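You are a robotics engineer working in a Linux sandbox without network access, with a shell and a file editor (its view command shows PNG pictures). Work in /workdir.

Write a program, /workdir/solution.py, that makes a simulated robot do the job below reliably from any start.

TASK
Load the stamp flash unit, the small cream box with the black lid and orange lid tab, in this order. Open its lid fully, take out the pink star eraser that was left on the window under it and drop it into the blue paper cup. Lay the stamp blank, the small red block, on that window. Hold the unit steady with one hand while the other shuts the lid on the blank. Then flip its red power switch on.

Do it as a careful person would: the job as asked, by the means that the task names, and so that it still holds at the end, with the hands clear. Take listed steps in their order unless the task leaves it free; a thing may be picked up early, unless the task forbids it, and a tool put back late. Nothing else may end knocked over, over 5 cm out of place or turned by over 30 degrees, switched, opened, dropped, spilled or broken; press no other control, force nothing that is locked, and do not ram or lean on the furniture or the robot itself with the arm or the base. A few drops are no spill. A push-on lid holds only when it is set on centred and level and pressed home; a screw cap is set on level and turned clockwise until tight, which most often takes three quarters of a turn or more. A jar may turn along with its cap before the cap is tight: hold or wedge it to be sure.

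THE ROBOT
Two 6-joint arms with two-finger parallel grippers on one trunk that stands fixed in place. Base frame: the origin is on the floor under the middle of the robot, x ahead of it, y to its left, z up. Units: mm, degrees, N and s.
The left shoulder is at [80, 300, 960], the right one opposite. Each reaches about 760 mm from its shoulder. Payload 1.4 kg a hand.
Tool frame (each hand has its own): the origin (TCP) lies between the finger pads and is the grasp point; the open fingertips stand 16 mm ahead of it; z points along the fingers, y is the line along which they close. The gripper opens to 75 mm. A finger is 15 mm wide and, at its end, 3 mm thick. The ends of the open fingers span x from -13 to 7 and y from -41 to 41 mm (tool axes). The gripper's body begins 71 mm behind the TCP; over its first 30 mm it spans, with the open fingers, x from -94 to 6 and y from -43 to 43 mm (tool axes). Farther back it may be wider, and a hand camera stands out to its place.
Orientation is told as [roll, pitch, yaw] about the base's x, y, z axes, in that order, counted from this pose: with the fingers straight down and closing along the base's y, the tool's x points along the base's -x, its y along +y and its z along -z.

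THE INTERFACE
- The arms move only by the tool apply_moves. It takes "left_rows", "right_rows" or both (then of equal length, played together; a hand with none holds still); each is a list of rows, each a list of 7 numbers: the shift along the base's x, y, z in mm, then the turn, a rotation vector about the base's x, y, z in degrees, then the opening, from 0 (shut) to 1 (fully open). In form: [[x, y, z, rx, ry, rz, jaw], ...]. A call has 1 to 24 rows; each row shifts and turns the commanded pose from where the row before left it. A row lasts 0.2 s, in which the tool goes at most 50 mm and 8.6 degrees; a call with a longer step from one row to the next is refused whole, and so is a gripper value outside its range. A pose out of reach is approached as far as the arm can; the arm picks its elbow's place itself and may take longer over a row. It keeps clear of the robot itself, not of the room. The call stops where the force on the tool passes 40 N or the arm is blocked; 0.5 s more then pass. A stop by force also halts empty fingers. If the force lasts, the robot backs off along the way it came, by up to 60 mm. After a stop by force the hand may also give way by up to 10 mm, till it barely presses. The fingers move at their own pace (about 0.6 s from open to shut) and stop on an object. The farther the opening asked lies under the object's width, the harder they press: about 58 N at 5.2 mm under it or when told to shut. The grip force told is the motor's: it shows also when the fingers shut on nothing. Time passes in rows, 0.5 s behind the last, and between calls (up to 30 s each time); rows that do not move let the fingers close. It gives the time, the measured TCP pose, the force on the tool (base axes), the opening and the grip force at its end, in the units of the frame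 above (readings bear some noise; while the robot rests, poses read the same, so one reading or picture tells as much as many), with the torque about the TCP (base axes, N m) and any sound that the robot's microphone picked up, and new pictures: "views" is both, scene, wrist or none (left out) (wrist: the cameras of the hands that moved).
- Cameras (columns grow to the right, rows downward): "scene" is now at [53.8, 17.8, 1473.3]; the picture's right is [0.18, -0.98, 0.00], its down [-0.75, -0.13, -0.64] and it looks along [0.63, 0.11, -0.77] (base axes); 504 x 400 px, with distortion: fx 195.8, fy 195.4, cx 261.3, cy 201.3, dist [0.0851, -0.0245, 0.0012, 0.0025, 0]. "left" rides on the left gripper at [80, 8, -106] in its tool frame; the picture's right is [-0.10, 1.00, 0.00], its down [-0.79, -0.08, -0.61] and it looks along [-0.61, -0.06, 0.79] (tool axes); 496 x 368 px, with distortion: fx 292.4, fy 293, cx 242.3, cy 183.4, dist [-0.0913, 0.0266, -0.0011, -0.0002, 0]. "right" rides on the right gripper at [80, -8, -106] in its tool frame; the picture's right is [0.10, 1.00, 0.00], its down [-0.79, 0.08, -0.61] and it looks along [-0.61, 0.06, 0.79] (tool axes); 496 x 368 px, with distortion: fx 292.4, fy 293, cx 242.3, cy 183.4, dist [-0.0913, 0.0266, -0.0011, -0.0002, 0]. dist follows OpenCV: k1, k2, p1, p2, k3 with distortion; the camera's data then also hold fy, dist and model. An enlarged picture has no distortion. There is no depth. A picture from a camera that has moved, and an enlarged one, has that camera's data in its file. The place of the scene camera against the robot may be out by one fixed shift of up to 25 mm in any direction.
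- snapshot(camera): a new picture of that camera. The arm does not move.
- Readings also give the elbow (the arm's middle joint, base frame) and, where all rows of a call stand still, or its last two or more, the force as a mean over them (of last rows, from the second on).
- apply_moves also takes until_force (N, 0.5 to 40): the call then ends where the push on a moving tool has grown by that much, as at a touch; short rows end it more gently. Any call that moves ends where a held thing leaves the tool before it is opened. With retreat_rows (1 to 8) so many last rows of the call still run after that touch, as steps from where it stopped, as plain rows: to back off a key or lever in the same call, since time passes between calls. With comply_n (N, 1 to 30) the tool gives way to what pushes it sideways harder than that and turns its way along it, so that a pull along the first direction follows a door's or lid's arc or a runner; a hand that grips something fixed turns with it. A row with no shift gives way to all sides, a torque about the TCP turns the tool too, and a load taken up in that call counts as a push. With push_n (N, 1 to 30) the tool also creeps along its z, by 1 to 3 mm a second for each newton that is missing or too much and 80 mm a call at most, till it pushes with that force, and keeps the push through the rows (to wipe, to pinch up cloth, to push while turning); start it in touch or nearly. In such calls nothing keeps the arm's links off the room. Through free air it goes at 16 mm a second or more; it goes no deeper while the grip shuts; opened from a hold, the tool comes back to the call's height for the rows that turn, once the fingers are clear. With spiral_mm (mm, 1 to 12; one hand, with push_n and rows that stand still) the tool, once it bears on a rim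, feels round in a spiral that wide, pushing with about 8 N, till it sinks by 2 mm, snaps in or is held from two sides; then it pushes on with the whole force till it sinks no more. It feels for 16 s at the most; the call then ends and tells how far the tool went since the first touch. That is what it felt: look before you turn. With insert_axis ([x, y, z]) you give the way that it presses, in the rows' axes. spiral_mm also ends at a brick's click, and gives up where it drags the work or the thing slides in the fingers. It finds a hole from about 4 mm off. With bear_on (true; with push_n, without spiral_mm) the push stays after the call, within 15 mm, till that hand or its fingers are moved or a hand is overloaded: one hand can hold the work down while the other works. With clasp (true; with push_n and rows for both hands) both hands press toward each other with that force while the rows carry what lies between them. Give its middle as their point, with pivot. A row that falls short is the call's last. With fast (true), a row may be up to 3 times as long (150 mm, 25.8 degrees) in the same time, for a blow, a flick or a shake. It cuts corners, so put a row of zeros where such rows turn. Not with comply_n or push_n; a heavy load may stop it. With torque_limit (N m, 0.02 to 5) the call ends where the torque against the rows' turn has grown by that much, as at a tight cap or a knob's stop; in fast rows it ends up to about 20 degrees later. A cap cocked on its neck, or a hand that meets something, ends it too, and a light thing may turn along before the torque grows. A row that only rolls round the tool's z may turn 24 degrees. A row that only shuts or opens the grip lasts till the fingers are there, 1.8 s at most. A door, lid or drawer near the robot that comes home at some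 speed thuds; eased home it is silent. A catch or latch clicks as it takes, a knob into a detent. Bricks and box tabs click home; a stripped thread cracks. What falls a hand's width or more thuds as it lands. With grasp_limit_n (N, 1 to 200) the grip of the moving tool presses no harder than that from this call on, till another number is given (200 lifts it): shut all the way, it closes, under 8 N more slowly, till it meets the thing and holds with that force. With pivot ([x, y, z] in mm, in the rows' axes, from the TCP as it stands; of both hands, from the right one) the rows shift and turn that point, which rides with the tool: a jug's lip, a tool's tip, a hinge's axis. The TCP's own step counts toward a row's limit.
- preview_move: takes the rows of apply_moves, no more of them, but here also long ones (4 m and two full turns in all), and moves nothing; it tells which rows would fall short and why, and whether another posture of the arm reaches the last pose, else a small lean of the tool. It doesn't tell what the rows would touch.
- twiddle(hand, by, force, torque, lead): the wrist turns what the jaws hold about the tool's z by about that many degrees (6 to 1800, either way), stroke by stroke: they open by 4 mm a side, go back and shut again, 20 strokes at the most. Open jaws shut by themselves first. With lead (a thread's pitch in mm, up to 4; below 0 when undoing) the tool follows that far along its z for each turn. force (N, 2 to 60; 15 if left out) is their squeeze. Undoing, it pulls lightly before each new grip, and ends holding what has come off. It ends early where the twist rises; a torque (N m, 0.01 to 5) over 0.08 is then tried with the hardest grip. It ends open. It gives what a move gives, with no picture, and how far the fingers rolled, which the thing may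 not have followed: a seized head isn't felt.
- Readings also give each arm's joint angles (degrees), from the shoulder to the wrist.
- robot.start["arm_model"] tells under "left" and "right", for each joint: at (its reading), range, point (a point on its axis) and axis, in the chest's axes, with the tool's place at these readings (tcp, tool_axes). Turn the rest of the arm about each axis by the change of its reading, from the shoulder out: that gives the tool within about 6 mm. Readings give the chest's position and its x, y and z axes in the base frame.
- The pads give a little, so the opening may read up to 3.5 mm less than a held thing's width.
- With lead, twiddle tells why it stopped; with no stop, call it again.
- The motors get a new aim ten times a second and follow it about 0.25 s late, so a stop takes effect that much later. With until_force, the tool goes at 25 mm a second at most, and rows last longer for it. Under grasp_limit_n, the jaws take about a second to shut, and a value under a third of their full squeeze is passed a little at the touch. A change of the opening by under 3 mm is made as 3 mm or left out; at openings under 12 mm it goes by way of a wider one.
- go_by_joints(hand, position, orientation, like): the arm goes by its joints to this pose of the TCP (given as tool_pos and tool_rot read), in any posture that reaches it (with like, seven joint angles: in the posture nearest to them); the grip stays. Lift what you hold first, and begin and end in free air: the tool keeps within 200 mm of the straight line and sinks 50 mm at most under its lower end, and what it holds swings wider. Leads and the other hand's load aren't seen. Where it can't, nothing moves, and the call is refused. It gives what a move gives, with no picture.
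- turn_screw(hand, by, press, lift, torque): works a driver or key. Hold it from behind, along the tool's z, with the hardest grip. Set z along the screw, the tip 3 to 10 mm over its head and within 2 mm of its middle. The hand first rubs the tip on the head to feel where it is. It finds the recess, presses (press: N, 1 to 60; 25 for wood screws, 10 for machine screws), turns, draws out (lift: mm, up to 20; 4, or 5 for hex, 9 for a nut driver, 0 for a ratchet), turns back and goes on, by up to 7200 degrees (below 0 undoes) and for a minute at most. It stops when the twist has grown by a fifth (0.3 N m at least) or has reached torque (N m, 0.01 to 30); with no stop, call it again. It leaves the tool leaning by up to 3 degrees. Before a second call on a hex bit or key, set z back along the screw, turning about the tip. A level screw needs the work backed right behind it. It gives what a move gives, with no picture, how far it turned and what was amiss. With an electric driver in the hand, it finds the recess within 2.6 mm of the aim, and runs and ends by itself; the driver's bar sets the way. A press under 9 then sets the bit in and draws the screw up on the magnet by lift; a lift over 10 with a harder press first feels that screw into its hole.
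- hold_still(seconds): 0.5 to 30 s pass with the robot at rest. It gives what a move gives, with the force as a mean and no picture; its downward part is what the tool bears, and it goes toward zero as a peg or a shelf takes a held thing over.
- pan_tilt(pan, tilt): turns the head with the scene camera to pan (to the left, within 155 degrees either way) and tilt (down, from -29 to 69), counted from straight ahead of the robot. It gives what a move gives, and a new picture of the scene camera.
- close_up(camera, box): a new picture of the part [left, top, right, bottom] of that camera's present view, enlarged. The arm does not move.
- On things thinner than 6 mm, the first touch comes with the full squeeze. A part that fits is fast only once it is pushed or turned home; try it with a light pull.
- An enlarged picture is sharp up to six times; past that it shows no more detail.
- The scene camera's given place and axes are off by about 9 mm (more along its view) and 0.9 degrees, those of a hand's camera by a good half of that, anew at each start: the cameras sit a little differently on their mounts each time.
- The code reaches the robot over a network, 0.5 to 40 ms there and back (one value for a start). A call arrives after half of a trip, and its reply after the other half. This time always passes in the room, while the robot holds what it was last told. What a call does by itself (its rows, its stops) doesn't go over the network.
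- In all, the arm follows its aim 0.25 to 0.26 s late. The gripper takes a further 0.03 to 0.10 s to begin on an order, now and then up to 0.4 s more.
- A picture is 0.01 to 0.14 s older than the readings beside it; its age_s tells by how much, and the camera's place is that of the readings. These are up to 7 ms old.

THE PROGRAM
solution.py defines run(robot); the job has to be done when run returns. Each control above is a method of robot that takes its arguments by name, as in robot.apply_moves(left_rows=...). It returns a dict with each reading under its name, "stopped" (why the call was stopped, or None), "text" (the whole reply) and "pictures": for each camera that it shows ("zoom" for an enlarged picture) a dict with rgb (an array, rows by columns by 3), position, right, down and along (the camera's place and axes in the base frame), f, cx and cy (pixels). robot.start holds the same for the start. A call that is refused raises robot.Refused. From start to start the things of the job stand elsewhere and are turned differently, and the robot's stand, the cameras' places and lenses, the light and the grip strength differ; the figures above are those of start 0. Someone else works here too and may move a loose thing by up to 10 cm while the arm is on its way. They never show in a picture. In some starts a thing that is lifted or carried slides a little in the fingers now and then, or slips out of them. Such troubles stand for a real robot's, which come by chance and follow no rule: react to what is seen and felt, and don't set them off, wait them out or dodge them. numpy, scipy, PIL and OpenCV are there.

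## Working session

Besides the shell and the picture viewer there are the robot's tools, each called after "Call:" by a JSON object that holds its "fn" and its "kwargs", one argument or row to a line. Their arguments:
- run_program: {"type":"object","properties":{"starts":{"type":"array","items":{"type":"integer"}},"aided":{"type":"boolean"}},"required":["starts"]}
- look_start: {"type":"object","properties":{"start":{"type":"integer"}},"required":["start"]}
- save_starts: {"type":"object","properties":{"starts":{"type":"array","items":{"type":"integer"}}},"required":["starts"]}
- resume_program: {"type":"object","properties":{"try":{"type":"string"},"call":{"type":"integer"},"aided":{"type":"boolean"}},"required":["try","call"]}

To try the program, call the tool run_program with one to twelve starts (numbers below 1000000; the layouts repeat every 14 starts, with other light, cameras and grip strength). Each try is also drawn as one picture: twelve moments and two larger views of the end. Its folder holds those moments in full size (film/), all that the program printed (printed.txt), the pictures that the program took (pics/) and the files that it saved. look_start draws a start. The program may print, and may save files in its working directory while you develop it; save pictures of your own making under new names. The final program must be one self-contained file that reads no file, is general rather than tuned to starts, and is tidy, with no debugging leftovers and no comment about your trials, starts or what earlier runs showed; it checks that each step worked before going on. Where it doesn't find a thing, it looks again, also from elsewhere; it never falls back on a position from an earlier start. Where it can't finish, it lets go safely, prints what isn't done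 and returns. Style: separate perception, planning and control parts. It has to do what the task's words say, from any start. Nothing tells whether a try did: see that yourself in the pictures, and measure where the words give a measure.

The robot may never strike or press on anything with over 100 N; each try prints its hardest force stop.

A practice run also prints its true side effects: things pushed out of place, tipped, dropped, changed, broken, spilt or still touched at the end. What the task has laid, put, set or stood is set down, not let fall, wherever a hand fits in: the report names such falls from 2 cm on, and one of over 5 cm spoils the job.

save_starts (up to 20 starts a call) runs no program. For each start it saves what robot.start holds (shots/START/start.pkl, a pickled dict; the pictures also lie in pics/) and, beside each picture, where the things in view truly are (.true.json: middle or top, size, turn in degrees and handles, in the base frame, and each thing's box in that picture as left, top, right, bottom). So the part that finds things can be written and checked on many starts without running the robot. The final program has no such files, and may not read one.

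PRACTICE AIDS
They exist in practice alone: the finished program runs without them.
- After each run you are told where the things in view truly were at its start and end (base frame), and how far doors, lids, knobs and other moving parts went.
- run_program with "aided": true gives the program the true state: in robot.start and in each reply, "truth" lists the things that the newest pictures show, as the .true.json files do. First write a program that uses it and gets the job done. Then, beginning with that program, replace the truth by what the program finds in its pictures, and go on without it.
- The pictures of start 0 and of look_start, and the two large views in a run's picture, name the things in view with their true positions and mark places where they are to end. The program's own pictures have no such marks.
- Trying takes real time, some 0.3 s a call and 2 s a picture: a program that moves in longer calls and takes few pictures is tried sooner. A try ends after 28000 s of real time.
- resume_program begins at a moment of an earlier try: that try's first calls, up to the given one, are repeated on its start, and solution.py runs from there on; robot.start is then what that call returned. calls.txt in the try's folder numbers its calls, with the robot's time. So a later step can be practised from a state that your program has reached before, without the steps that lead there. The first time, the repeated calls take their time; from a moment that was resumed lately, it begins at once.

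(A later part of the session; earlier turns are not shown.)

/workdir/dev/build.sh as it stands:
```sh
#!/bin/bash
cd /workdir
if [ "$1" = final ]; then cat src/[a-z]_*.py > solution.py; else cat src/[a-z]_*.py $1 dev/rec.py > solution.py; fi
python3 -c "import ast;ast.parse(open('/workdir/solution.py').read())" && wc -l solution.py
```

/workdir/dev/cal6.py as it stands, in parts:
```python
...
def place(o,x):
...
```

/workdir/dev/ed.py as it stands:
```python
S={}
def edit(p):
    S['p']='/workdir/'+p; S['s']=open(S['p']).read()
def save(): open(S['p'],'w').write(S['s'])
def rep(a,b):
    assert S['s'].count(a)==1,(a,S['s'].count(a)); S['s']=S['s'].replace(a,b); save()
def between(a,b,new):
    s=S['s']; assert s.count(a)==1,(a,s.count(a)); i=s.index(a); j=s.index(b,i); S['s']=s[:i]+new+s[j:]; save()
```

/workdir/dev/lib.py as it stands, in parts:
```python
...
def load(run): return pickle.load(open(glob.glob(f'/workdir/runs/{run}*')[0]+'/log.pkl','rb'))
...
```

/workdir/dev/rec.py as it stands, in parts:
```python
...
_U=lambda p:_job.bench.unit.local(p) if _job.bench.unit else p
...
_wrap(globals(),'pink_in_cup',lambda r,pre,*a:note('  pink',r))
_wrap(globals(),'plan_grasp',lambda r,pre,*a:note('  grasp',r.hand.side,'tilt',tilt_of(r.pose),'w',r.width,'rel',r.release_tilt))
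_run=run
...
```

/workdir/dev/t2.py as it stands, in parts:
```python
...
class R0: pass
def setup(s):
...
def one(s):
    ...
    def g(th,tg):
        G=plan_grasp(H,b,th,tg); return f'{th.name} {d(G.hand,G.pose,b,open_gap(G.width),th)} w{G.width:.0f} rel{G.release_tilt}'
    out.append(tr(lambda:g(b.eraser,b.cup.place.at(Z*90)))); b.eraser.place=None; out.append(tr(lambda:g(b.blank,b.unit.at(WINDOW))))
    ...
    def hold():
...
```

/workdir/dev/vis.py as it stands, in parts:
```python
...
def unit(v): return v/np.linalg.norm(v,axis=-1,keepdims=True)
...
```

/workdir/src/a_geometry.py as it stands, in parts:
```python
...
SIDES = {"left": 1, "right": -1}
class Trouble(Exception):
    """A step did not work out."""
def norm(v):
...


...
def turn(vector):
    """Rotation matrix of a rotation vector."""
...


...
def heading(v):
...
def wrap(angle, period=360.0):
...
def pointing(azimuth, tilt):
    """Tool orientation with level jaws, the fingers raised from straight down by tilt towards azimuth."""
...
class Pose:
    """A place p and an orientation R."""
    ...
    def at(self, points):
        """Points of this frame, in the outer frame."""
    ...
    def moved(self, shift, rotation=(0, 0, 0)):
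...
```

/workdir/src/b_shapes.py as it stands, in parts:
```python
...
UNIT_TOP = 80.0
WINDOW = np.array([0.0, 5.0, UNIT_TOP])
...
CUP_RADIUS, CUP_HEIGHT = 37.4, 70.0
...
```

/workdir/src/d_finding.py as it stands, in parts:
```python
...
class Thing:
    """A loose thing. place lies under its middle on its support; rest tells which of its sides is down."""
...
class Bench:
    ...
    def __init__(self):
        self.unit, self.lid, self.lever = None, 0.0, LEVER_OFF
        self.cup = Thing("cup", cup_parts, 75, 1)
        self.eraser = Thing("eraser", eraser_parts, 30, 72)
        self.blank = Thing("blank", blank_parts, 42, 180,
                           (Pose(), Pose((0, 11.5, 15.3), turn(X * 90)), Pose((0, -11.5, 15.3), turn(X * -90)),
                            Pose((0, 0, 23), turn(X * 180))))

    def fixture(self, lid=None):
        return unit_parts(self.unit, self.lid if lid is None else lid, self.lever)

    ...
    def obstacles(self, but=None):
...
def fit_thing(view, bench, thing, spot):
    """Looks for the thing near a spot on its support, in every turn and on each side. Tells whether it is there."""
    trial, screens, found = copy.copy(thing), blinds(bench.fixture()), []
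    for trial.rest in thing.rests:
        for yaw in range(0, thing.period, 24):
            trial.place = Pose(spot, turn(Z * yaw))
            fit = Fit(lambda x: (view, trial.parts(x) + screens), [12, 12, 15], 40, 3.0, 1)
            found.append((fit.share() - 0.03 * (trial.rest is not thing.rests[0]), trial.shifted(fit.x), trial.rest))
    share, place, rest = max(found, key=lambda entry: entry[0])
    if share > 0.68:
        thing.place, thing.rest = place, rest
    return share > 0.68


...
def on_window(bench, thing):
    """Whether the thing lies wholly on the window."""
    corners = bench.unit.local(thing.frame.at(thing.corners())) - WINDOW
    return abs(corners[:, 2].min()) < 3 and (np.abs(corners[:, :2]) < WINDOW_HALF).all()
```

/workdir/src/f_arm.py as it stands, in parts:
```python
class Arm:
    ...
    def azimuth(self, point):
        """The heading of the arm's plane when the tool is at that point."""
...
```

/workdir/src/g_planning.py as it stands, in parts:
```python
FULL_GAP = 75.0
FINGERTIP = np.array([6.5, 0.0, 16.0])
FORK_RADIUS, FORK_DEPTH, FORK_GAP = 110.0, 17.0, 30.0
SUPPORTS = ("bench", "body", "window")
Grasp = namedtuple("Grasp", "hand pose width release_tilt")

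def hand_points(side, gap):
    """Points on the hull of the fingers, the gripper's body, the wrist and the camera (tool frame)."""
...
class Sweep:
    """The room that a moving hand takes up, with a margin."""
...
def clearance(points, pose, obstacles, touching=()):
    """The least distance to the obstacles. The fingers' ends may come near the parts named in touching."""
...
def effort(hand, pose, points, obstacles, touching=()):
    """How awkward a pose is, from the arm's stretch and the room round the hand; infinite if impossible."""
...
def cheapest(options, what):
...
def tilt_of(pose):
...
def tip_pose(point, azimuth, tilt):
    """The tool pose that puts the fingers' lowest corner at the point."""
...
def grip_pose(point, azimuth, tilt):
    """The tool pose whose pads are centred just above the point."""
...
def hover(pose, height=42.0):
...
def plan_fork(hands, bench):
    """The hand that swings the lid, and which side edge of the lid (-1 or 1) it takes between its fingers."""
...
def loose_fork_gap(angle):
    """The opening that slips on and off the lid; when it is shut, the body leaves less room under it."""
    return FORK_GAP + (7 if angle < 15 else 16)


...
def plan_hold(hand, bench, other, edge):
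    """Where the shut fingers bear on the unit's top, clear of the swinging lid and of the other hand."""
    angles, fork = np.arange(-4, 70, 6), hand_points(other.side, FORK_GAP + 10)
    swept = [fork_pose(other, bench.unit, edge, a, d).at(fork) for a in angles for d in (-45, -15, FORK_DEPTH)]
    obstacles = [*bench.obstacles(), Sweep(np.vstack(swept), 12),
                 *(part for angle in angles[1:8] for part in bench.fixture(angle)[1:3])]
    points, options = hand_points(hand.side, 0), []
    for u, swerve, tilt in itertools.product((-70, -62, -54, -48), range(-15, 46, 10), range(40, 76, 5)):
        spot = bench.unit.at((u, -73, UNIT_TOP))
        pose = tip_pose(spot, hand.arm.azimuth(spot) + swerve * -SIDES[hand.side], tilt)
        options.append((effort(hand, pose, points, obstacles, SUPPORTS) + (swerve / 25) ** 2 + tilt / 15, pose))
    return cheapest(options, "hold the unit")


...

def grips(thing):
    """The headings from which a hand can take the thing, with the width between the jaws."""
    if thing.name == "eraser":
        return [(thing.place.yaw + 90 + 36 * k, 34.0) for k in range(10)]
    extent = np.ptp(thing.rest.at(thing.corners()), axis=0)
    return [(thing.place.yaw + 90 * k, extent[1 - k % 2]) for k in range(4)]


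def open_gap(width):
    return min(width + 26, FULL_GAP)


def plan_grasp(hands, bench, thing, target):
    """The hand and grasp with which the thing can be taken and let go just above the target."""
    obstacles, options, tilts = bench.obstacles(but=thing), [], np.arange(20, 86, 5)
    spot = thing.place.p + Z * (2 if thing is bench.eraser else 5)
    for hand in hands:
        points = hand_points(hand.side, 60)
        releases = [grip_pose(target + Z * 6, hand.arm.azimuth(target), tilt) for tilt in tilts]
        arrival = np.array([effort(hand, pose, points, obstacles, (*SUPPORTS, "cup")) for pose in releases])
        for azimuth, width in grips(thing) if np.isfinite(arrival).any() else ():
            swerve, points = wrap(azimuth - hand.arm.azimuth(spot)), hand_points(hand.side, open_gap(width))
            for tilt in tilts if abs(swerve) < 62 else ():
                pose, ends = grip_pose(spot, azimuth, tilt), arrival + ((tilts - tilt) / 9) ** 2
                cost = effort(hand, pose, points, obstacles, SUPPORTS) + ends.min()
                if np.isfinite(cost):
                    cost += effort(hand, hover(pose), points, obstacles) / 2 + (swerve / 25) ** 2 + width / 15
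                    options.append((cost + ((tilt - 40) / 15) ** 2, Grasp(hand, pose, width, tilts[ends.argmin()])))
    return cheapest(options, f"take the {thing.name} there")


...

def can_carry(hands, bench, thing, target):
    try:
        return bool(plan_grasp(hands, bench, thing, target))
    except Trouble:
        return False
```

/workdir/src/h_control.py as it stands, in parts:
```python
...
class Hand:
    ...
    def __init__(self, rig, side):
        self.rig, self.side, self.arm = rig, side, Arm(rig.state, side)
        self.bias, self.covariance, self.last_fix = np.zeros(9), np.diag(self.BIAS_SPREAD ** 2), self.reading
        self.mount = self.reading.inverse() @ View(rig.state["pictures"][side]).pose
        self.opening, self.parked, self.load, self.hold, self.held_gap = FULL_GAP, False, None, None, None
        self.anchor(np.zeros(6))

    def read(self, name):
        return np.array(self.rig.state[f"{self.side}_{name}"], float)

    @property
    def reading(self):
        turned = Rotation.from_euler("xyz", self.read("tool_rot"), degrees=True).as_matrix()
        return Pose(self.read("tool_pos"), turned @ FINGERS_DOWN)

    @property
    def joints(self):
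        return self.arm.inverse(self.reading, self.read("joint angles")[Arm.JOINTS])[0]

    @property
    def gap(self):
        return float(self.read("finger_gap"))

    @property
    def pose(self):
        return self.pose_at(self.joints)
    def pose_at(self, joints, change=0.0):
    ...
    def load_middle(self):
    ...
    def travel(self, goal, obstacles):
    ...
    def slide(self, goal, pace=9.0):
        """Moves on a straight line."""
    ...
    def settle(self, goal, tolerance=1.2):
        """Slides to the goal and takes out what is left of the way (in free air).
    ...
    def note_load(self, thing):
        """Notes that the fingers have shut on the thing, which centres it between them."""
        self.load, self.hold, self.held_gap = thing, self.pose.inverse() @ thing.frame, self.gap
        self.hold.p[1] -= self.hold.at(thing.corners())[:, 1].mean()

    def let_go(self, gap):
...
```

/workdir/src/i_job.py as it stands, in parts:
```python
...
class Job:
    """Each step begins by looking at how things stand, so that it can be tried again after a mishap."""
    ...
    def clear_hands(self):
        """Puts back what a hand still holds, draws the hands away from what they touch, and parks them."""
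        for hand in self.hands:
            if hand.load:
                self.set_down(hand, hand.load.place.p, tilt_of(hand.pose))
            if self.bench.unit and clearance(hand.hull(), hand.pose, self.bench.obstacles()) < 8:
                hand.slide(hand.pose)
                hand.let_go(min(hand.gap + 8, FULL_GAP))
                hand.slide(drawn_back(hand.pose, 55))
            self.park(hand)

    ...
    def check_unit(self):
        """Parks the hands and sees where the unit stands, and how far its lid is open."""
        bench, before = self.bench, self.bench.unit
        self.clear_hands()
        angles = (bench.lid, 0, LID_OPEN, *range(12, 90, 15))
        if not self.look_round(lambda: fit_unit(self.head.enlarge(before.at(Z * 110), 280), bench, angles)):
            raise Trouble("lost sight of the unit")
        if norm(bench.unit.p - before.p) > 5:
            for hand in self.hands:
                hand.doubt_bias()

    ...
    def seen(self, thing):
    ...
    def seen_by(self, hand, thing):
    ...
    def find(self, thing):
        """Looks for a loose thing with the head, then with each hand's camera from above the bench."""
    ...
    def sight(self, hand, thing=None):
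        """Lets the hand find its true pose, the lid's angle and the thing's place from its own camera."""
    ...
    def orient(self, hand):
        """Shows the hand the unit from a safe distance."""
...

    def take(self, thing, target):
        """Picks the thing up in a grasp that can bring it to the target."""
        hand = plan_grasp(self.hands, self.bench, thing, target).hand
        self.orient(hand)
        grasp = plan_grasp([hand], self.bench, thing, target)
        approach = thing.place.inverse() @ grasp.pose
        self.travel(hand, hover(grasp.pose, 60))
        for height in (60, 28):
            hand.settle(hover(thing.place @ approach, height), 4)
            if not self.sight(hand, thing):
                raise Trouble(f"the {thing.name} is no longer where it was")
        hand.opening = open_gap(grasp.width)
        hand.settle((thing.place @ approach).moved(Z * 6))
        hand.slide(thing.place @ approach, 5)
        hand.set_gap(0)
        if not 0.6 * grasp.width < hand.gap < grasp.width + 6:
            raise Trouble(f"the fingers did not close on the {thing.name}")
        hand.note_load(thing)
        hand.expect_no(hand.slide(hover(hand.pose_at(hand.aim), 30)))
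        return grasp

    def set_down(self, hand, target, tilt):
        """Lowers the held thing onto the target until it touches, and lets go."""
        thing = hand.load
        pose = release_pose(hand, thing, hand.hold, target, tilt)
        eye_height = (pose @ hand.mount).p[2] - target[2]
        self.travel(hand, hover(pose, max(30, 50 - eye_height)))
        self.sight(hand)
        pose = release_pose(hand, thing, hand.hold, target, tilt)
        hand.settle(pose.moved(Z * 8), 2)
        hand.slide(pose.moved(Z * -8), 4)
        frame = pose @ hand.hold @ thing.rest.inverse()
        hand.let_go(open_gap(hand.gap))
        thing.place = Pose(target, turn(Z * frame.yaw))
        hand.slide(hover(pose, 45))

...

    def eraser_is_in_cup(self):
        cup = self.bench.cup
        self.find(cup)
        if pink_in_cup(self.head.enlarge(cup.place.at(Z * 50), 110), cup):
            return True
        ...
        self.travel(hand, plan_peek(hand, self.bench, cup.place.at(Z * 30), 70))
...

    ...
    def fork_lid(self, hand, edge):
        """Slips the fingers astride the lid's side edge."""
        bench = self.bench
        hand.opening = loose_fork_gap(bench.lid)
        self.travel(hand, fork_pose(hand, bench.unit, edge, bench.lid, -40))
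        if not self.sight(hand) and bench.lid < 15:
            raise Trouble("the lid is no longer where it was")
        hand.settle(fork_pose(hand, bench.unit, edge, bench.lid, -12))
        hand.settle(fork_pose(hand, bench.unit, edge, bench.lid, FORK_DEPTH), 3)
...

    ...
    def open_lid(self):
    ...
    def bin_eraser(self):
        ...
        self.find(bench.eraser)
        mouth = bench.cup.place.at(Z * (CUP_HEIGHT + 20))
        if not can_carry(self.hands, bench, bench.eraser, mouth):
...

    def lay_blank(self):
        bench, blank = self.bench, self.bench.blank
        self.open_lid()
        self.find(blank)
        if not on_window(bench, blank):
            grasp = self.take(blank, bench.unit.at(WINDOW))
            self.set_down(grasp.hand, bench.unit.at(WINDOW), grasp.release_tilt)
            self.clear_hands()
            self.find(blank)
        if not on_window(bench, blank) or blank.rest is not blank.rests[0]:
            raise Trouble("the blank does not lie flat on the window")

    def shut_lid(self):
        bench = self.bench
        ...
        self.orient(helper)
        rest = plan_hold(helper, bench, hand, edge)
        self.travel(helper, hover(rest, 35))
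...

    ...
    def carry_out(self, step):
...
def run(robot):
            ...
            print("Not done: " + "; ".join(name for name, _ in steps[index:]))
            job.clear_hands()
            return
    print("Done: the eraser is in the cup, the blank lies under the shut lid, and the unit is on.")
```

```bash
cd /workdir/dev; cat > t5.py <<'EOF'
from t2 import *
for s in (9,5,0,1,3):
    job,b=setup(s); b.lid=100; b.blank.place=None; H=job.hands
    print('layout',s,b.unit.p)
    for name,off in (('near',(-190,170,0)),('mid',(-140,200,0)),('front',(-215,60,0)),('win',b.unit.at(WINDOW)-b.unit.p),('top',b.unit.at((-30,-45,80))-b.unit.p)):
        t=b.unit.p+off; out=[]
        for h in H:
            pts=hand_points(h.side,75)
            ok=[tilt for tilt in range(-30,96,5) if np.isfinite(effort(h,grip_pose(t+Z*5,h.arm.azimuth(t),tilt),pts,b.obstacles(),SUPPORTS))]
            out.append(f'{h.side} {ok[0] if ok else None}..{ok[-1] if ok else None}')
        print('  ',name,t,*out)
print(H[0].arm.limits)
EOF
python3 t5.py
```

```text
layout 9 [620.  50. 880.]
   near [430. 220. 880.] left -5..50 right 45..50
   mid [480. 250. 880.] left 0..50 right None..None
   front [405. 110. 880.] left -5..50 right 20..50
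   win [623.5  53.5 960. ] left 45..80 right 55..80
   top [567.   39.4 960. ] left 35..80 right 45..80
layout 5 [ 620. -100.  880.]
   near [430.  70. 880.] left 0..50 right 15..50
   mid [480. 100. 880.] left 5..50 right 30..50
   front [405. -40. 880.] left 10..50 right 0..50
   win [623.5 -96.5 960. ] left 60..80 right 40..80
   top [ 567.  -110.6  960. ] left 55..80 right 30..80
layout 0 [670. 100. 880.]
   near [480. 270. 880.] left 0..50 right None..None
   mid [530. 300. 880.] left 5..50 right None..None
   front [455. 160. 880.] left 0..50 right 35..50
   win [673.5 103.5 960. ] left 50..80 right 75..80
   top [617.   89.4 960. ] left 40..80 right 60..80
layout 1 [ 670. -100.  880.]
   near [480.  70. 880.] left 10..50 right 25..50
   mid [530. 100. 880.] left 15..50 right 40..50
   front [455. -40. 880.] left 15..50 right 5..50
   win [673.5 -96.5 960. ] left 75..80 right 50..80
   top [ 617.  -110.6  960. ] left 60..80 right 40..80
layout 3 [720.  50. 880.]
   near [530. 220. 880.] left 10..50 right None..None
   mid [580. 250. 880.] left 15..50 right None..None
   front [505. 110. 880.] left 10..50 right 35..50
   win [723.5  53.5 960. ] left 65..80 right 80..80
   top [667.   39.4 960. ] left 55..80 right 65..80
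[[-148.  173.]
 [ -88.  118.]
 [   2.  175.]
 [ -88.   88.]
 [   2.  178.]
 [-118.  118.]]
```

```bash
cd /workdir/dev; cat > /tmp/e.py <<'EOF'
from ed import *
edit('src/d_finding.py')
rep('''    @property
    def frame(self):
        return self.place @ self.rest
''','''    @property
    def frame(self):
        return self.place @ self.rest

    @property
    def upright(self):
        return self.rest is self.rests[0]
''')
between('        self.eraser = Thing(','    def fixture','''        self.eraser = Thing("eraser", eraser_parts, 30, 72, (Pose(), Pose((6.7, 0, 15.1), turn(Y * -90))))
        self.blank = Thing("blank", blank_parts, 42, 180,
                           (Pose(), Pose((0, 0, 23), turn(X * 180)),
                            *(Pose((0, 11.5 * way, 15.3), turn(X * 90 * way)) for way in (1, -1)),
                            *(Pose((-11.5 * way, 0, 26.2), turn(Y * 90 * way)) for way in (1, -1))))

''')
rep('range(0, thing.period, 24)','range(0, thing.period if trial.upright else 180, 24)')
rep('0.03 * (trial.rest is not thing.rests[0])','0.03 * (not trial.upright)')
rep('''    """Whether the thing lies wholly on the window."""''','''    """Whether the thing lies upright and wholly on the window."""''')
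rep('return abs(corners[:, 2].min()) < 3','return thing.upright and abs(corners[:, 2].min()) < 3')

edit('src/g_planning.py')
rep('110.0, 17.0, 30.0','110.0, 17.0, 25.0')
rep('return FORK_GAP + (7 if angle < 15 else 16)','return 37.0 if angle < 15 else 46.0')
rep('hand pose width release_tilt','hand pose width release')
rep('hand_points(other.side, FORK_GAP + 10)','hand_points(other.side, loose_fork_gap(0))')
rep('Sweep(np.vstack(swept), 12)','Sweep(np.vstack(swept), 9)')
rep('(-70, -62, -54, -48), range(-15, 46, 10), range(40, 76, 5)','range(-64, -43, 4), range(-15, 46, 10), range(45, 76, 5)')
between('def grips(thing)','def open_gap','''def grips(thing):
    """The headings from which a hand can take the thing, with the width between the jaws."""
    if thing.name == "eraser" and thing.upright:
        return [(thing.place.yaw + 90 + 36 * k, 34.0) for k in range(10)]
    extent = np.ptp(thing.rest.at(thing.corners()), axis=0)
    return [(thing.place.yaw + 90 * k, extent[1 - k % 2]) for k in range(4)]


def off_tipping(thing, azimuth):
    """How far the heading is off one from which raising the fingers rolls a fallen thing towards its foot."""
    _, across, up = thing.frame.R.T
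    if thing.upright:
        return 0.0
    return wrap(azimuth - heading(up)) if abs(up[2]) < 0.5 else wrap(azimuth - heading(across), 180)


''')
between('def plan_grasp(','def can_carry','''def plan_grasp(hands, bench, thing, target, pitch=0):
    """The hand and grasp that take the thing and let it go just above the target, tipped by about pitch.

    A fallen thing that is not tipped is turned on the way, so that it can be tipped next.
    """
    obstacles, options, tilts = bench.obstacles(but=thing), [], np.arange(10, 86, 5)
    spot = thing.place.p + Z * (2 if thing is bench.eraser else 5)
    for hand in hands:
        points, ahead = hand_points(hand.side, 60), hand.arm.azimuth(target)
        arrival = np.array([effort(hand, grip_pose(target + Z * 6, ahead, tilt), points, obstacles, (*SUPPORTS, "cup"))
                            for tilt in tilts])
        for azimuth, width in grips(thing) if np.isfinite(arrival).any() else ():
            swerve, off = wrap(azimuth - hand.arm.azimuth(spot)), off_tipping(thing, azimuth)
            points = hand_points(hand.side, open_gap(width))
            for tilt in tilts if abs(swerve) < 62 and (abs(off) < 45 or not pitch) else ():
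                pose, change = grip_pose(spot, azimuth, tilt), np.abs(tilts - tilt - pitch)
                ends = arrival + np.where(change <= 30, (change / 9) ** 2, np.inf)
                cost = effort(hand, pose, points, obstacles, SUPPORTS) + ends.min()
                if np.isfinite(cost):
                    cost += effort(hand, hover(pose), points, obstacles) / 2 + (swerve / 25) ** 2 + width / 15
                    release = Pose(target, pointing(ahead + np.clip(off, -45, 45), tilts[ends.argmin()]))
                    options.append((cost + ((tilt - 40) / 15) ** 2 + abs(off) / 30, Grasp(hand, pose, width, release)))
    return cheapest(options, f"take the {thing.name} there")


def release_pose(hand, release):
    """The tool pose, turned like release, that has the held thing's middle above it and its lowest corner level with it."""
    corners = hand.hold.at(hand.load.corners()) @ release.R.T
    return release.moved(-np.array([*corners[:, :2].mean(0), corners[:, 2].min()]))


def drop_pose(hand, bench, tilt):
    """The lowest tool pose above the cup's rim that leaves the hand room, tilted about as wished."""
    points, obstacles, options = hand_points(hand.side, 60), bench.obstacles(but=hand.load), []
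    for height, change in itertools.product(range(14, 55, 8), range(-10, 31, 5)):
        above = bench.cup.place.at(Z * (CUP_HEIGHT + height))
        pose = release_pose(hand, Pose(above, pointing(hand.arm.azimuth(above), tilt + change)))
        options.append((effort(hand, pose, points, obstacles) + height / 2 + (change / 9) ** 2, pose))
    return cheapest(options, "reach the cup")


''')
S['s']=S['s'][:S['s'].index('def can_carry')]+'''def plan_carry(hands, bench, thing, target, stopover, pitch=0):
    """A grasp that brings the thing to the target or, if there is none, to the stopover. Also tells if it is direct."""
    try:
        return plan_grasp(hands, bench, thing, target, pitch), True
    except Trouble:
        return plan_grasp(hands, bench, thing, stopover), False
'''; save()
rep('Grasp = namedtuple("Grasp", "hand pose width release")','Grasp = namedtuple("Grasp", "hand pose width release pitch")')
rep('''                    options.append((cost + ((tilt - 40) / 15) ** 2 + abs(off) / 30, Grasp(hand, pose, width, release)))''','''                    options.append((cost + ((tilt - 40) / 15) ** 2 + abs(off) / 30,
                                    Grasp(hand, pose, width, release, pitch)))''')

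edit('src/h_control.py')
rep('''        self.opening, self.parked, self.load, self.hold, self.held_gap = FULL_GAP, False, None, None, None
''','''        self.opening, self.parked = FULL_GAP, False
        self.load = self.hold = self.held_gap = self.taken_from = None
''')
rep('''        self.hold.p[1] -= self.hold''','''        self.taken_from = Pose(thing.place.p, self.pose.R)
        self.hold.p[1] -= self.hold''')

edit('src/i_job.py')
rep('self.set_down(hand, hand.load.place.p, tilt_of(hand.pose))','self.set_down(hand, hand.taken_from)')
between('    def take(self','        approach = ','''    def take(self, thing, grasp):
        """Picks the thing up. The grasp is planned anew once the hand knows its true pose."""
        hand = grasp.hand
        self.orient(hand)
        grasp = plan_grasp([hand], self.bench, thing, grasp.release.p, grasp.pitch)
''')
between('    def set_down(self','    def eraser_is_in_cup','''    def set_down(self, hand, release):
        """Lowers the held thing until it touches, and lets go."""
        pose = release_pose(hand, release)
        eye_height = (pose @ hand.mount).p[2] - release.p[2]
        self.travel(hand, hover(pose, max(30, 50 - eye_height)))
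        self.sight(hand)
        pose = release_pose(hand, release)
        hand.settle(pose.moved(Z * 8), 2)
        hand.slide(pose.moved(Z * -8), 4)
        hand.load.place = Pose(release.p)
        hand.let_go(open_gap(hand.gap))
        hand.slide(hover(pose, 45))

    def move(self, thing, grasp):
        """Carries the thing as planned, and sees how it lies then."""
        self.set_down(grasp.hand, self.take(thing, grasp).release)
        self.clear_hands()
        self.find(thing)

    def drop_in_cup(self, hand, tilt):
        """Lets the held thing go just above the cup's rim, once the hand's camera has seen the cup under it."""
        cup = self.bench.cup
        for _ in range(4):
            pose = drop_pose(hand, self.bench, tilt)
            self.travel(hand, hover(pose, np.interp(tilt_of(pose), (45, 70), (45, 22))))
            if self.sight(hand, cup):
                hand.settle(drop_pose(hand, self.bench, tilt), 3)
                if self.sight(hand, cup) and norm(hand.load_middle()[:2] - cup.place.p[:2]) < 8:
                    hand.load.place = None
                    hand.let_go(open_gap(hand.gap))
                    hand.slide(hand.pose_at(hand.aim).moved(Z * 30))
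                    return
            elif not (self.seen(cup) or self.seen_by(hand, cup)):
                break
        raise Trouble("the cup is no longer where it was")

''')
between('        mouth = bench.cup.place.at','        self.clear_hands()\n        if not self.eraser_is_in_cup','''        mouth, stopover = bench.cup.place.at(Z * (CUP_HEIGHT + 20)), bench.unit.at((-15, -55, UNIT_TOP))
        grasp, direct = plan_carry(self.hands, bench, bench.eraser, mouth, stopover)
        if not direct:
            self.move(bench.eraser, grasp)
            grasp = plan_grasp(self.hands, bench, bench.eraser, mouth)
        self.drop_in_cup(grasp.hand, tilt_of(self.take(bench.eraser, grasp).release))
''')
between('    def lay_blank(self)','    def shut_lid','''    def lay_blank(self):
        """Sets the blank down on the window. If it has fallen over, it is turned and tipped until it lies flat."""
        bench, blank = self.bench, self.bench.blank
        self.open_lid()
        self.find(blank)
        window, stopover = bench.unit.at(WINDOW), bench.unit.p + [-160, 200, 0]
        for _ in range(6):
            self.move(blank, plan_carry(self.hands, bench, blank, window, stopover, 0 if blank.upright else 90)[0])
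            if on_window(bench, blank):
                return
        raise Trouble("the blank does not lie flat on the window")

''')
rep('''        bench = self.bench
        self.check_unit()
        hand, edge = plan_fork(self.hands, bench)
        helper, =''','''        bench = self.bench
        self.check_unit()
        if self.attempt and bench.lid > 80 and not (self.seen(bench.blank) and on_window(bench, bench.blank)):
            self.lay_blank()
        hand, edge = plan_fork(self.hands, bench)
        helper, =''')
rep('''        rest = plan_hold(helper''','''        if bench.lid > 80 and not (self.sight(helper, bench.blank) and on_window(bench, bench.blank)):
            raise Trouble("the blank is no longer on the window")
        rest = plan_hold(helper''')
rep('''            job.clear_hands()
            return
''','''            job.give_up()
            return
''')
rep('''                    raise


''','''                    raise

    def give_up(self):
        try:
            self.carry_out(self.clear_hands)
        except Trouble:
            print("The hands could not be parked.")


''')
edit('dev/rec.py')
rep("'rel',r.release_tilt)","'rel',tilt_of(r.release),'pitch',r.pitch,'to',_U(r.release.p),'az',heading(r.pose.R[:,2]),heading(r.release.R[:,2]))")
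edit('dev/t2.py')
rep("G.release_tilt","tilt_of(G.release):.0f")
EOF
PYTHONPATH=. python3 /tmp/e.py; python3 t2.py | cut -c1-200
cat > e_tip.py <<'EOF'

_lay = Job.lay_blank
def _lay_tipped(job):
    b = job.bench
    if not job.attempt:
        job.open_lid(); job.find(b.blank)
        n = 1 + (round(b.unit.p[1] / 50) < 0)
        global off_tipping
        keep = off_tipping
        for k in range(12):
            def off_tipping(thing, azimuth):
                _, across, up = thing.frame.R.T
                return wrap(azimuth - heading(-up)) if abs(up[2]) < 0.5 else wrap(azimuth - heading(across), 180)
            g, direct = plan_carry(job.hands, b, b.blank, b.unit.at(WINDOW), b.unit.p + [-160, 200, 0], 90)
            job.move(b.blank, g)
            n -= direct
            print('tipped', direct, b.blank.rests.index(b.blank.rest))
            if not n: break
        off_tipping = keep
    _lay(job)
    raise SystemExit
def run(robot):
    job = Job(robot)
    job.carry_out(job.survey); job.carry_out(job.open_lid); job.carry_out(job.bin_eraser)
    try: job.carry_out(lambda: _lay_tipped(job))
    except SystemExit: print('laid')
EOF
./build.sh dev/e_tip.py
```

```text
0 fork l-1 j3 [114, 73] | eraser l t55 sw-0 j3=53 c24 w34 rel55 | blank l t45 sw45 j3=102 c22 w31 rel55 | hold u-52 r t60 sw15 j3=62 c20 hh24 lid15 | pinch t68 off0 r | peek t50 4s
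1 fork l-1 j3 [88, 60] | eraser r t55 sw-0 j3=52 c30 w34 rel55 | blank l t45 sw21 j3=82 c22 w52 rel75 | hold u-44 r t70 sw15 j3=109 c20 hh23 lid14 | pinch t68 off0 r | peek t50 3s
2 fork l-1 j3 [111, 86] | eraser r t50 sw-6 j3=55 c37 w34 rel50 | blank l t45 sw5 j3=120 c22 w31 rel60 | hold u-48 r t65 sw15 j3=111 c20 hh24 lid15 | pinch t68 off0 r | peek t50 3s
3 fork l-1 j3 [96, 47] | eraser l t70 sw3 j3=48 c9 w34 rel70 | blank l t45 sw6 j3=79 c22 w52 rel70 | hold u-48 r t65 sw15 j3=65 c20 hh26 lid14 | pinch t68 off0 r | peek t50 3s
4 fork l-1 j3 [96, 47] | eraser l t70 sw3 j3=48 c9 w34 rel75 | blank l t45 sw25 j3=86 c22 w52 rel70 | hold u-48 r t65 sw15 j3=65 c20 hh26 lid14 | pinch t68 off0 r | peek t50 4s
5 fork l-1 j3 [101, 80] | eraser r t45 sw-2 j3=53 c45 w34 rel45 | blank l t45 sw-46 j3=107 c22 w31 rel65 | hold u-52 r t65 sw26 j3=112 c19 hh25 lid18 | pinch t68 off0 r | peek t50 3s
6 fork l-1 j3 [88, 60] | eraser r t55 sw-0 j3=52 c30 w34 rel55 | blank r t45 sw22 j3=60 c22 w52 rel55 | hold u-44 r t70 sw15 j3=109 c20 hh23 lid14 | pinch t68 off0 r | peek t50 3s
7 fork l-1 j3 [98, 67] | eraser r t60 sw-4 j3=54 c23 w34 rel60 | blank l t45 sw-19 j3=80 c22 w31 rel70 | hold u-48 r t70 sw15 j3=104 c19 hh24 lid16 | pinch t68 off0 r | peek t50 3s
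8 fork l-1 j3 [96, 47] | eraser l t70 sw3 j3=48 c9 w34 rel70 | blank l t45 sw47 j3=91 c22 w31 rel70 | hold u-48 r t65 sw15 j3=65 c20 hh26 lid14 | pinch t68 off0 r | peek t50 4s
9 fork l-1 j3 [123, 91] | eraser l t55 sw6 j3=68 c24 w34 rel60 | blank l t45 sw21 j3=131 c22 w52 rel50 | hold u-52 r t60 sw15 j3=90 c20 hh24 lid16 | pinch t68 off0 r | peek t50 3s
10 fork l-1 j3 [110, 86] | eraser r t50 sw-6 j3=55 c37 w34 rel50 | blank r t45 sw-3 j3=74 c22 w52 rel50 | hold u-48 r t65 sw15 j3=111 c20 hh24 lid15 | pinch t68 off0 r | peek t50 3s
11 fork l-1 j3 [98, 67] | eraser r t60 sw-4 j3=54 c23 w34 rel60 | blank l t45 sw-31 j3=81 c22 w31 rel70 | hold u-48 r t70 sw15 j3=104 c19 hh24 lid16 | pinch t68 off0 r | peek t50 3s
12 fork l-1 j3 [88, 60] | eraser r t55 sw-0 j3=52 c30 w34 rel55 | blank l t45 sw-34 j3=86 c22 w31 rel75 | hold u-44 r t70 sw15 j3=109 c14 hh23 lid14 | pinch t68 off0 r | peek t50 3s
13 fork l-1 j3 [123, 91] | eraser l t55 sw6 j3=67 c24 w34 rel60 | blank l t45 sw9 j3=121 c22 w52 rel50 | hold u-52 r t60 sw15 j3=90 c20 hh24 lid16 | pinch t68 off0 r | peek t50 3s
1714 solution.py
```

```bash
cd /workdir/dev; cat > /tmp/e.py <<'EOF'
from ed import *
edit('src/g_planning.py')
between('    obstacles = [*bench.obstacles(), Sweep(','    return cheapest(options, "hold','''    moving = [Sweep(np.vstack(swept), 8), *(part for angle in angles[1:8] for part in bench.fixture(angle)[1:3])]
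    points, options = hand_points(hand.side, 0), []
    for u, swerve, tilt in itertools.product(range(-64, -43, 4), range(-15, 46, 10), range(45, 76, 5)):
        spot = bench.unit.at((u, -74, UNIT_TOP))
        pose = tip_pose(spot, hand.arm.azimuth(spot) + swerve * -SIDES[hand.side], tilt)
        room = clearance(points, pose, moving)
        cost = effort(hand, pose, points, bench.obstacles(), SUPPORTS) if room > 2 else np.inf
        options.append((cost - min(room, 25) + (swerve / 25) ** 2 + tilt / 15, pose))
''')
EOF
PYTHONPATH=. python3 /tmp/e.py; python3 t2.py | cut -d'|' -f4; ./build.sh dev/e_tip.py
```

```text
 hold u-52 r t75 sw15 j3=86 c17 hh29 lid20 
 hold u-52 r t75 sw26 j3=111 c17 hh27 lid21 
 hold u-52 r t75 sw26 j3=118 c17 hh29 lid20 
 hold u-52 r t75 sw15 j3=81 c17 hh28 lid21 
 hold u-52 r t75 sw15 j3=81 c17 hh28 lid21 
 hold u-52 r t75 sw26 j3=123 c17 hh29 lid21 
 hold u-52 r t75 sw26 j3=111 c17 hh27 lid21 
 hold u-52 r t75 sw26 j3=106 c17 hh29 lid20 
 hold u-52 r t75 sw15 j3=81 c17 hh28 lid21 
 hold u-52 r t75 sw15 j3=108 c17 hh29 lid20 
 hold u-48 r t75 sw15 j3=122 c18 hh27 lid18 
 hold u-52 r t75 sw26 j3=106 c17 hh29 lid20 
 hold u-44 r t70 sw15 j3=109 c13 hh23 lid14 
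 hold u-52 r t75 sw15 j3=108 c17 hh29 lid20 
1715 solution.py
```

Call:
{"fn": "run_program", "kwargs": {
  "starts": [9,1],
  "aided": true
}}

```text
start 9: the program crashed; ended at 559 s after 341 calls; force stops 0; side effects: none; picture: runs/014_start9/film.png
truly, at the start (base frame, mm): flash unit lid middle [633.0, 63.0, 991.0], turned to -0.0 degrees (shut 0.0, open 100.0); treat cup middle [502.0, -200.0, 915.0], turned 37.0 degrees; stamp blank middle [435.0, 272.0, 891.0], turned 107.0 degrees; stamp flash unit middle [620.0, 50.0, 931.0], turned -45.0 degrees; stamp flash unit power switch middle [497.0, 26.0, 916.0], turned to -0.0 degrees (shut 0.0, open 48.0); bunting flag middle [475.0, -320.0, 880.0], its own corners [[410.0, -265.0, 880.0], [410.0, -375.0, 880.0], [540.0, -375.0, 880.0], [540.0, -265.0, 880.0]], 100% lying open; sign pouch middle [474.0, 494.0, 882.0], turned -93.0 degrees; sign pouch middle [470.0, 500.0, 881.0], turned -91.0 degrees; heat bench ribbon spool drawer middle [581.0, -248.0, 759.0], slid to 0.0 (shut 0.0, open 315.0); mini notebook drawer middle [581.0, 418.0, 759.0], slid to 0.0 (shut 0.0, open 315.0); bar tack machine power switch middle [587.0, -470.0, 984.0], turned to -0.0 degrees (shut 0.0, open 48.0); laminator power switch middle [580.0, 525.0, 934.0], turned to -0.0 degrees (shut 0.0, open 48.0); presser foot middle [660.0, -226.0, 995.0], slid to 30.0 (shut 0.0, open 30.0); stamp flash unit flash button middle [624.0, -45.0, 964.0], slid to -0.0 (shut 0.0, open 3.0); thread reel middle [650.0, -390.0, 1154.0], turned -90.0 degrees
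truly, at the end (base frame, mm): flash unit lid middle [689.0, 119.0, 1055.0], turned to 100.0 degrees (shut 0.0, open 100.0); treat cup middle [502.0, -200.0, 915.0], turned 37.0 degrees; stamp blank middle [464.0, 257.0, 896.0], turned -55.0 degrees; flash window top [622.0, 52.0, 960.0], turned -45.0 degrees; stamp flash unit middle [620.0, 50.0, 931.0], turned -45.0 degrees; stamp flash unit power switch middle [497.0, 26.0, 916.0], turned to -0.0 degrees (shut 0.0, open 48.0); bunting flag middle [475.0, -320.0, 880.0], its own corners [[410.0, -265.0, 880.0], [410.0, -375.0, 880.0], [540.0, -375.0, 880.0], [540.0, -265.0, 880.0]], 100% lying open; sign pouch middle [474.0, 494.0, 882.0], turned -93.0 degrees; bar tack machine power switch middle [587.0, -470.0, 984.0], turned to -0.0 degrees (shut 0.0, open 48.0); bar tack machine sew button middle [582.0, -390.0, 934.0], slid to -0.0 (shut 0.0, open 3.0); thread reel middle [650.0, -390.0, 1154.0], turned -90.0 degrees; tacker needle bar middle [650.0, -255.0, 1026.0], slid to -0.0 (shut 0.0, open 40.0); tacker handwheel middle [650.0, -523.0, 1085.0], turned to 0.0 degrees (shut 0.0, open 360.0); presser foot middle [660.0, -226.0, 995.0], slid to 30.0 (shut 0.0, open 30.0); laminator middle [710.0, 490.0, 960.0], turned -90.0 degrees; mini notebook drawer middle [581.0, 418.0, 759.0], slid to 0.0 (shut 0.0, open 315.0)
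truly, parts that move: flash unit lid turns from 0 (shut) to 100 (open) degrees: -0 at the start, -0 to 100 on the way, 100 at the end; stamp flash unit power switch turns from 0 (shut) to 48 (open) degrees: -0 at the start, -0 to -0 on the way, -0 at the end; heat bench ribbon spool drawer slides from 0 (shut) to 315 (open) mm: 0 at the start, 0 to 0 on the way, 0 at the end; mini notebook drawer slides from 0 (shut) to 315 (open) mm: 0 at the start, 0 to 0 on the way, 0 at the end; bar tack machine power switch turns from 0 (shut) to 48 (open) degrees: -0 at the start, -0 to -0 on the way, -0 at the end; laminator power switch turns from 0 (shut) to 48 (open) degrees: -0 at the start, -0 to -0 on the way, -0 at the end; presser foot slides from 0 (shut) to 30 (open) mm: 30 at the start, 30 to 30 on the way, 30 at the end; stamp flash unit flash button slides from 0 (shut) to 3 (open) mm: -0 at the start, -0 to -0 on the way, -0 at the end
tipped True 3
<lambda>: the blank is no longer where it was
<lambda>: the blank was not found
<lambda>: the blank was not found
<lambda>: the blank was not found
<lambda>: the blank was not found
Traceback (most recent call last):
  File "solution.py", line 1712, in run
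    try: _run(_rec)
         ~~~~^^^^^^
  File "solution.py", line 1640, in run
    try: job.carry_out(lambda: _lay_tipped(job))
         ~~~~~~~~~~~~~^^^^^^^^^^^^^^^^^^^^^^^^^^
  File "solution.py", line 1590, in carry_out
    return step()
  File "solution.py", line 1640, in <lambda>
    try: job.carry_out(lambda: _lay_tipped(job))
                               ~~~~~~~~~~~^^^^^
  File "solution.py", line 1635, in _lay_tipped
    _lay(job)
    ~~~~^^^^^
  File "solution.py", line 1530, in lay_blank
    self.find(blank)
    ~~~~~~~~~^^^^^^^
  File "solution.py", line 1331, in find
    raise Trouble(f"the {thing.name} was not found")
<run_path>.Trouble: the blank was not found

start 1: the program crashed; ended at 125 s after 102 calls; force stops 0; side effects: none; picture: runs/014_start1/film.png
truly, at the start (base frame, mm): flash unit lid middle [683.0, -87.0, 991.0], turned to -0.0 degrees (shut 0.0, open 100.0); treat cup middle [570.0, -331.0, 915.0], turned 92.0 degrees; stamp blank middle [581.0, 103.0, 891.0], turned 90.0 degrees; stamp flash unit middle [670.0, -100.0, 931.0], turned -45.0 degrees; stamp flash unit power switch middle [547.0, -124.0, 916.0], turned to -0.0 degrees (shut 0.0, open 48.0); sign pouch middle [520.0, 350.0, 881.0], turned -91.0 degrees; sign pouch middle [524.0, 344.0, 882.0], turned -93.0 degrees; bunting flag middle [525.0, -470.0, 880.0], its own corners [[460.0, -415.0, 880.0], [460.0, -525.0, 880.0], [590.0, -525.0, 880.0], [590.0, -415.0, 880.0]], 100% lying open; mini notebook drawer middle [631.0, 268.0, 759.0], slid to 0.0 (shut 0.0, open 315.0); heat bench ribbon spool drawer middle [631.0, -398.0, 759.0], slid to 0.0 (shut 0.0, open 315.0); stamp flash unit flash button middle [674.0, -195.0, 964.0], slid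 to -0.0 (shut 0.0, open 3.0); presser foot middle [710.0, -376.0, 995.0], slid to 30.0 (shut 0.0, open 30.0); laminator middle [760.0, 340.0, 960.0], turned -90.0 degrees; bar tack machine power switch middle [637.0, -620.0, 984.0], turned to -0.0 degrees (shut 0.0, open 48.0)
truly, at the end (base frame, mm): flash unit lid middle [739.0, -31.0, 1055.0], turned to 100.0 degrees (shut 0.0, open 100.0); star eraser middle [665.0, -30.0, 967.0], turned -83.0 degrees; treat cup middle [570.0, -331.0, 915.0], turned 92.0 degrees; stamp blank middle [581.0, 103.0, 891.0], turned 90.0 degrees; flash window top [672.0, -98.0, 960.0], turned -45.0 degrees; stamp flash unit middle [670.0, -100.0, 931.0], turned -45.0 degrees; stamp flash unit power switch middle [547.0, -124.0, 916.0], turned to -0.0 degrees (shut 0.0, open 48.0); stamp flash unit flash button middle [674.0, -195.0, 964.0], slid to -0.0 (shut 0.0, open 3.0); sign pouch middle [520.0, 350.0, 881.0], turned -91.0 degrees; sign pouch middle [524.0, 344.0, 882.0], turned -93.0 degrees; laminator power switch middle [630.0, 375.0, 934.0], turned to -0.0 degrees (shut 0.0, open 48.0); presser foot middle [710.0, -376.0, 995.0], slid to 30.0 (shut 0.0, open 30.0); tacker needle bar middle [700.0, -405.0, 1026.0], slid to -0.0 (shut 0.0, open 40.0); bunting flag middle [525.0, -470.0, 880.0], its own corners [[460.0, -415.0, 880.0], [460.0, -525.0, 880.0], [590.0, -525.0, 880.0], [590.0, -415.0, 880.0]], 100% lying open; heat bench ribbon spool drawer middle [631.0, -398.0, 759.0], slid to 0.0 (shut 0.0, open 315.0); laminator middle [760.0, 340.0, 960.0], turned -90.0 degrees
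truly, parts that move: flash unit lid turns from 0 (shut) to 100 (open) degrees: -0 at the start, -0 to 100 on the way, 100 at the end; stamp flash unit power switch turns from 0 (shut) to 48 (open) degrees: -0 at the start, -0 to -0 on the way, -0 at the end; mini notebook drawer slides from 0 (shut) to 315 (open) mm: 0 at the start, 0 to 0 on the way, 0 at the end; heat bench ribbon spool drawer slides from 0 (shut) to 315 (open) mm: 0 at the start, 0 to 0 on the way, 0 at the end; stamp flash unit flash button slides from 0 (shut) to 3 (open) mm: -0 at the start, -0 to -0 on the way, -0 at the end; presser foot slides from 0 (shut) to 30 (open) mm: 30 at the start, 30 to 30 on the way, 30 at the end; bar tack machine power switch turns from 0 (shut) to 48 (open) degrees: -0 at the start, -0 to -0 on the way, -0 at the end; laminator power switch turns from 0 (shut) to 48 (open) degrees: -0 at the start, -0 to -0 on the way, -0 at the end
bin_eraser: the right hand cannot reach [ 646.  -51. 1037.]
bin_eraser: the right hand cannot reach [ 646.  -51. 1037.]
bin_eraser: the right hand cannot reach [ 646.  -51. 1037.]
bin_eraser: the right hand cannot reach [ 646.  -51. 1037.]
bin_eraser: the right hand cannot reach [ 646.  -51. 1037.]
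Traceback (most recent call last):
  File "solution.py", line 1712, in run
    try: _run(_rec)
         ~~~~^^^^^^
  File "solution.py", line 1639, in run
    job.carry_out(job.survey); job.carry_out(job.open_lid); job.carry_out(job.bin_eraser)
                                                            ~~~~~~~~~~~~~^^^^^^^^^^^^^^^^
  File "solution.py", line 1590, in carry_out
    return step()
  File "solution.py", line 1670, in g
    r=f(*a,**k)
  File "solution.py", line 1521, in bin_eraser
    self.drop_in_cup(grasp.hand, tilt_of(self.take(bench.eraser, grasp).release))
                                         ~~~~~~~~~^^^^^^^^^^^^^^^^^^^^^
  File "solution.py", line 1670, in g
    r=f(*a,**k)
  File "solution.py", line 1369, in take
    self.travel(hand, hover(grasp.pose, 60))
    ~~~~~~~~~~~^^^^^^^^^^^^^^^^^^^^^^^^^^^^^
  File "solution.py", line 1262, in travel
    hand.travel(goal, self.bench.obstacles(but=hand.load) if self.bench.unit else [])
    ~~~~~~~~~~~^^^^^^^^^^^^^^^^^^^^^^^^^^^^^^^^^^^^^^^^^^^^^^^^^^^^^^^^^^^^^^^^^^^^^^
  File "solution.py", line 1670, in g
    r=f(*a,**k)
  File "solution.py", line 1141, in travel
    self.expect_no(self.follow(plan_route(self, goal, self.hull(), obstacles), 22.0 if self.load else 32.0))
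                               ~~~~~~~~~~^^^^^^^^^^^^^^^^^^^^^^^^^^^^^^^^^^^^
  File "solution.py", line 785, in plan_route
    raise Trouble(f"the {hand.side} hand cannot reach {np.round(goal.p)}")
<run_path>.Trouble: the right hand cannot reach [ 646.  -51. 1037.]
```

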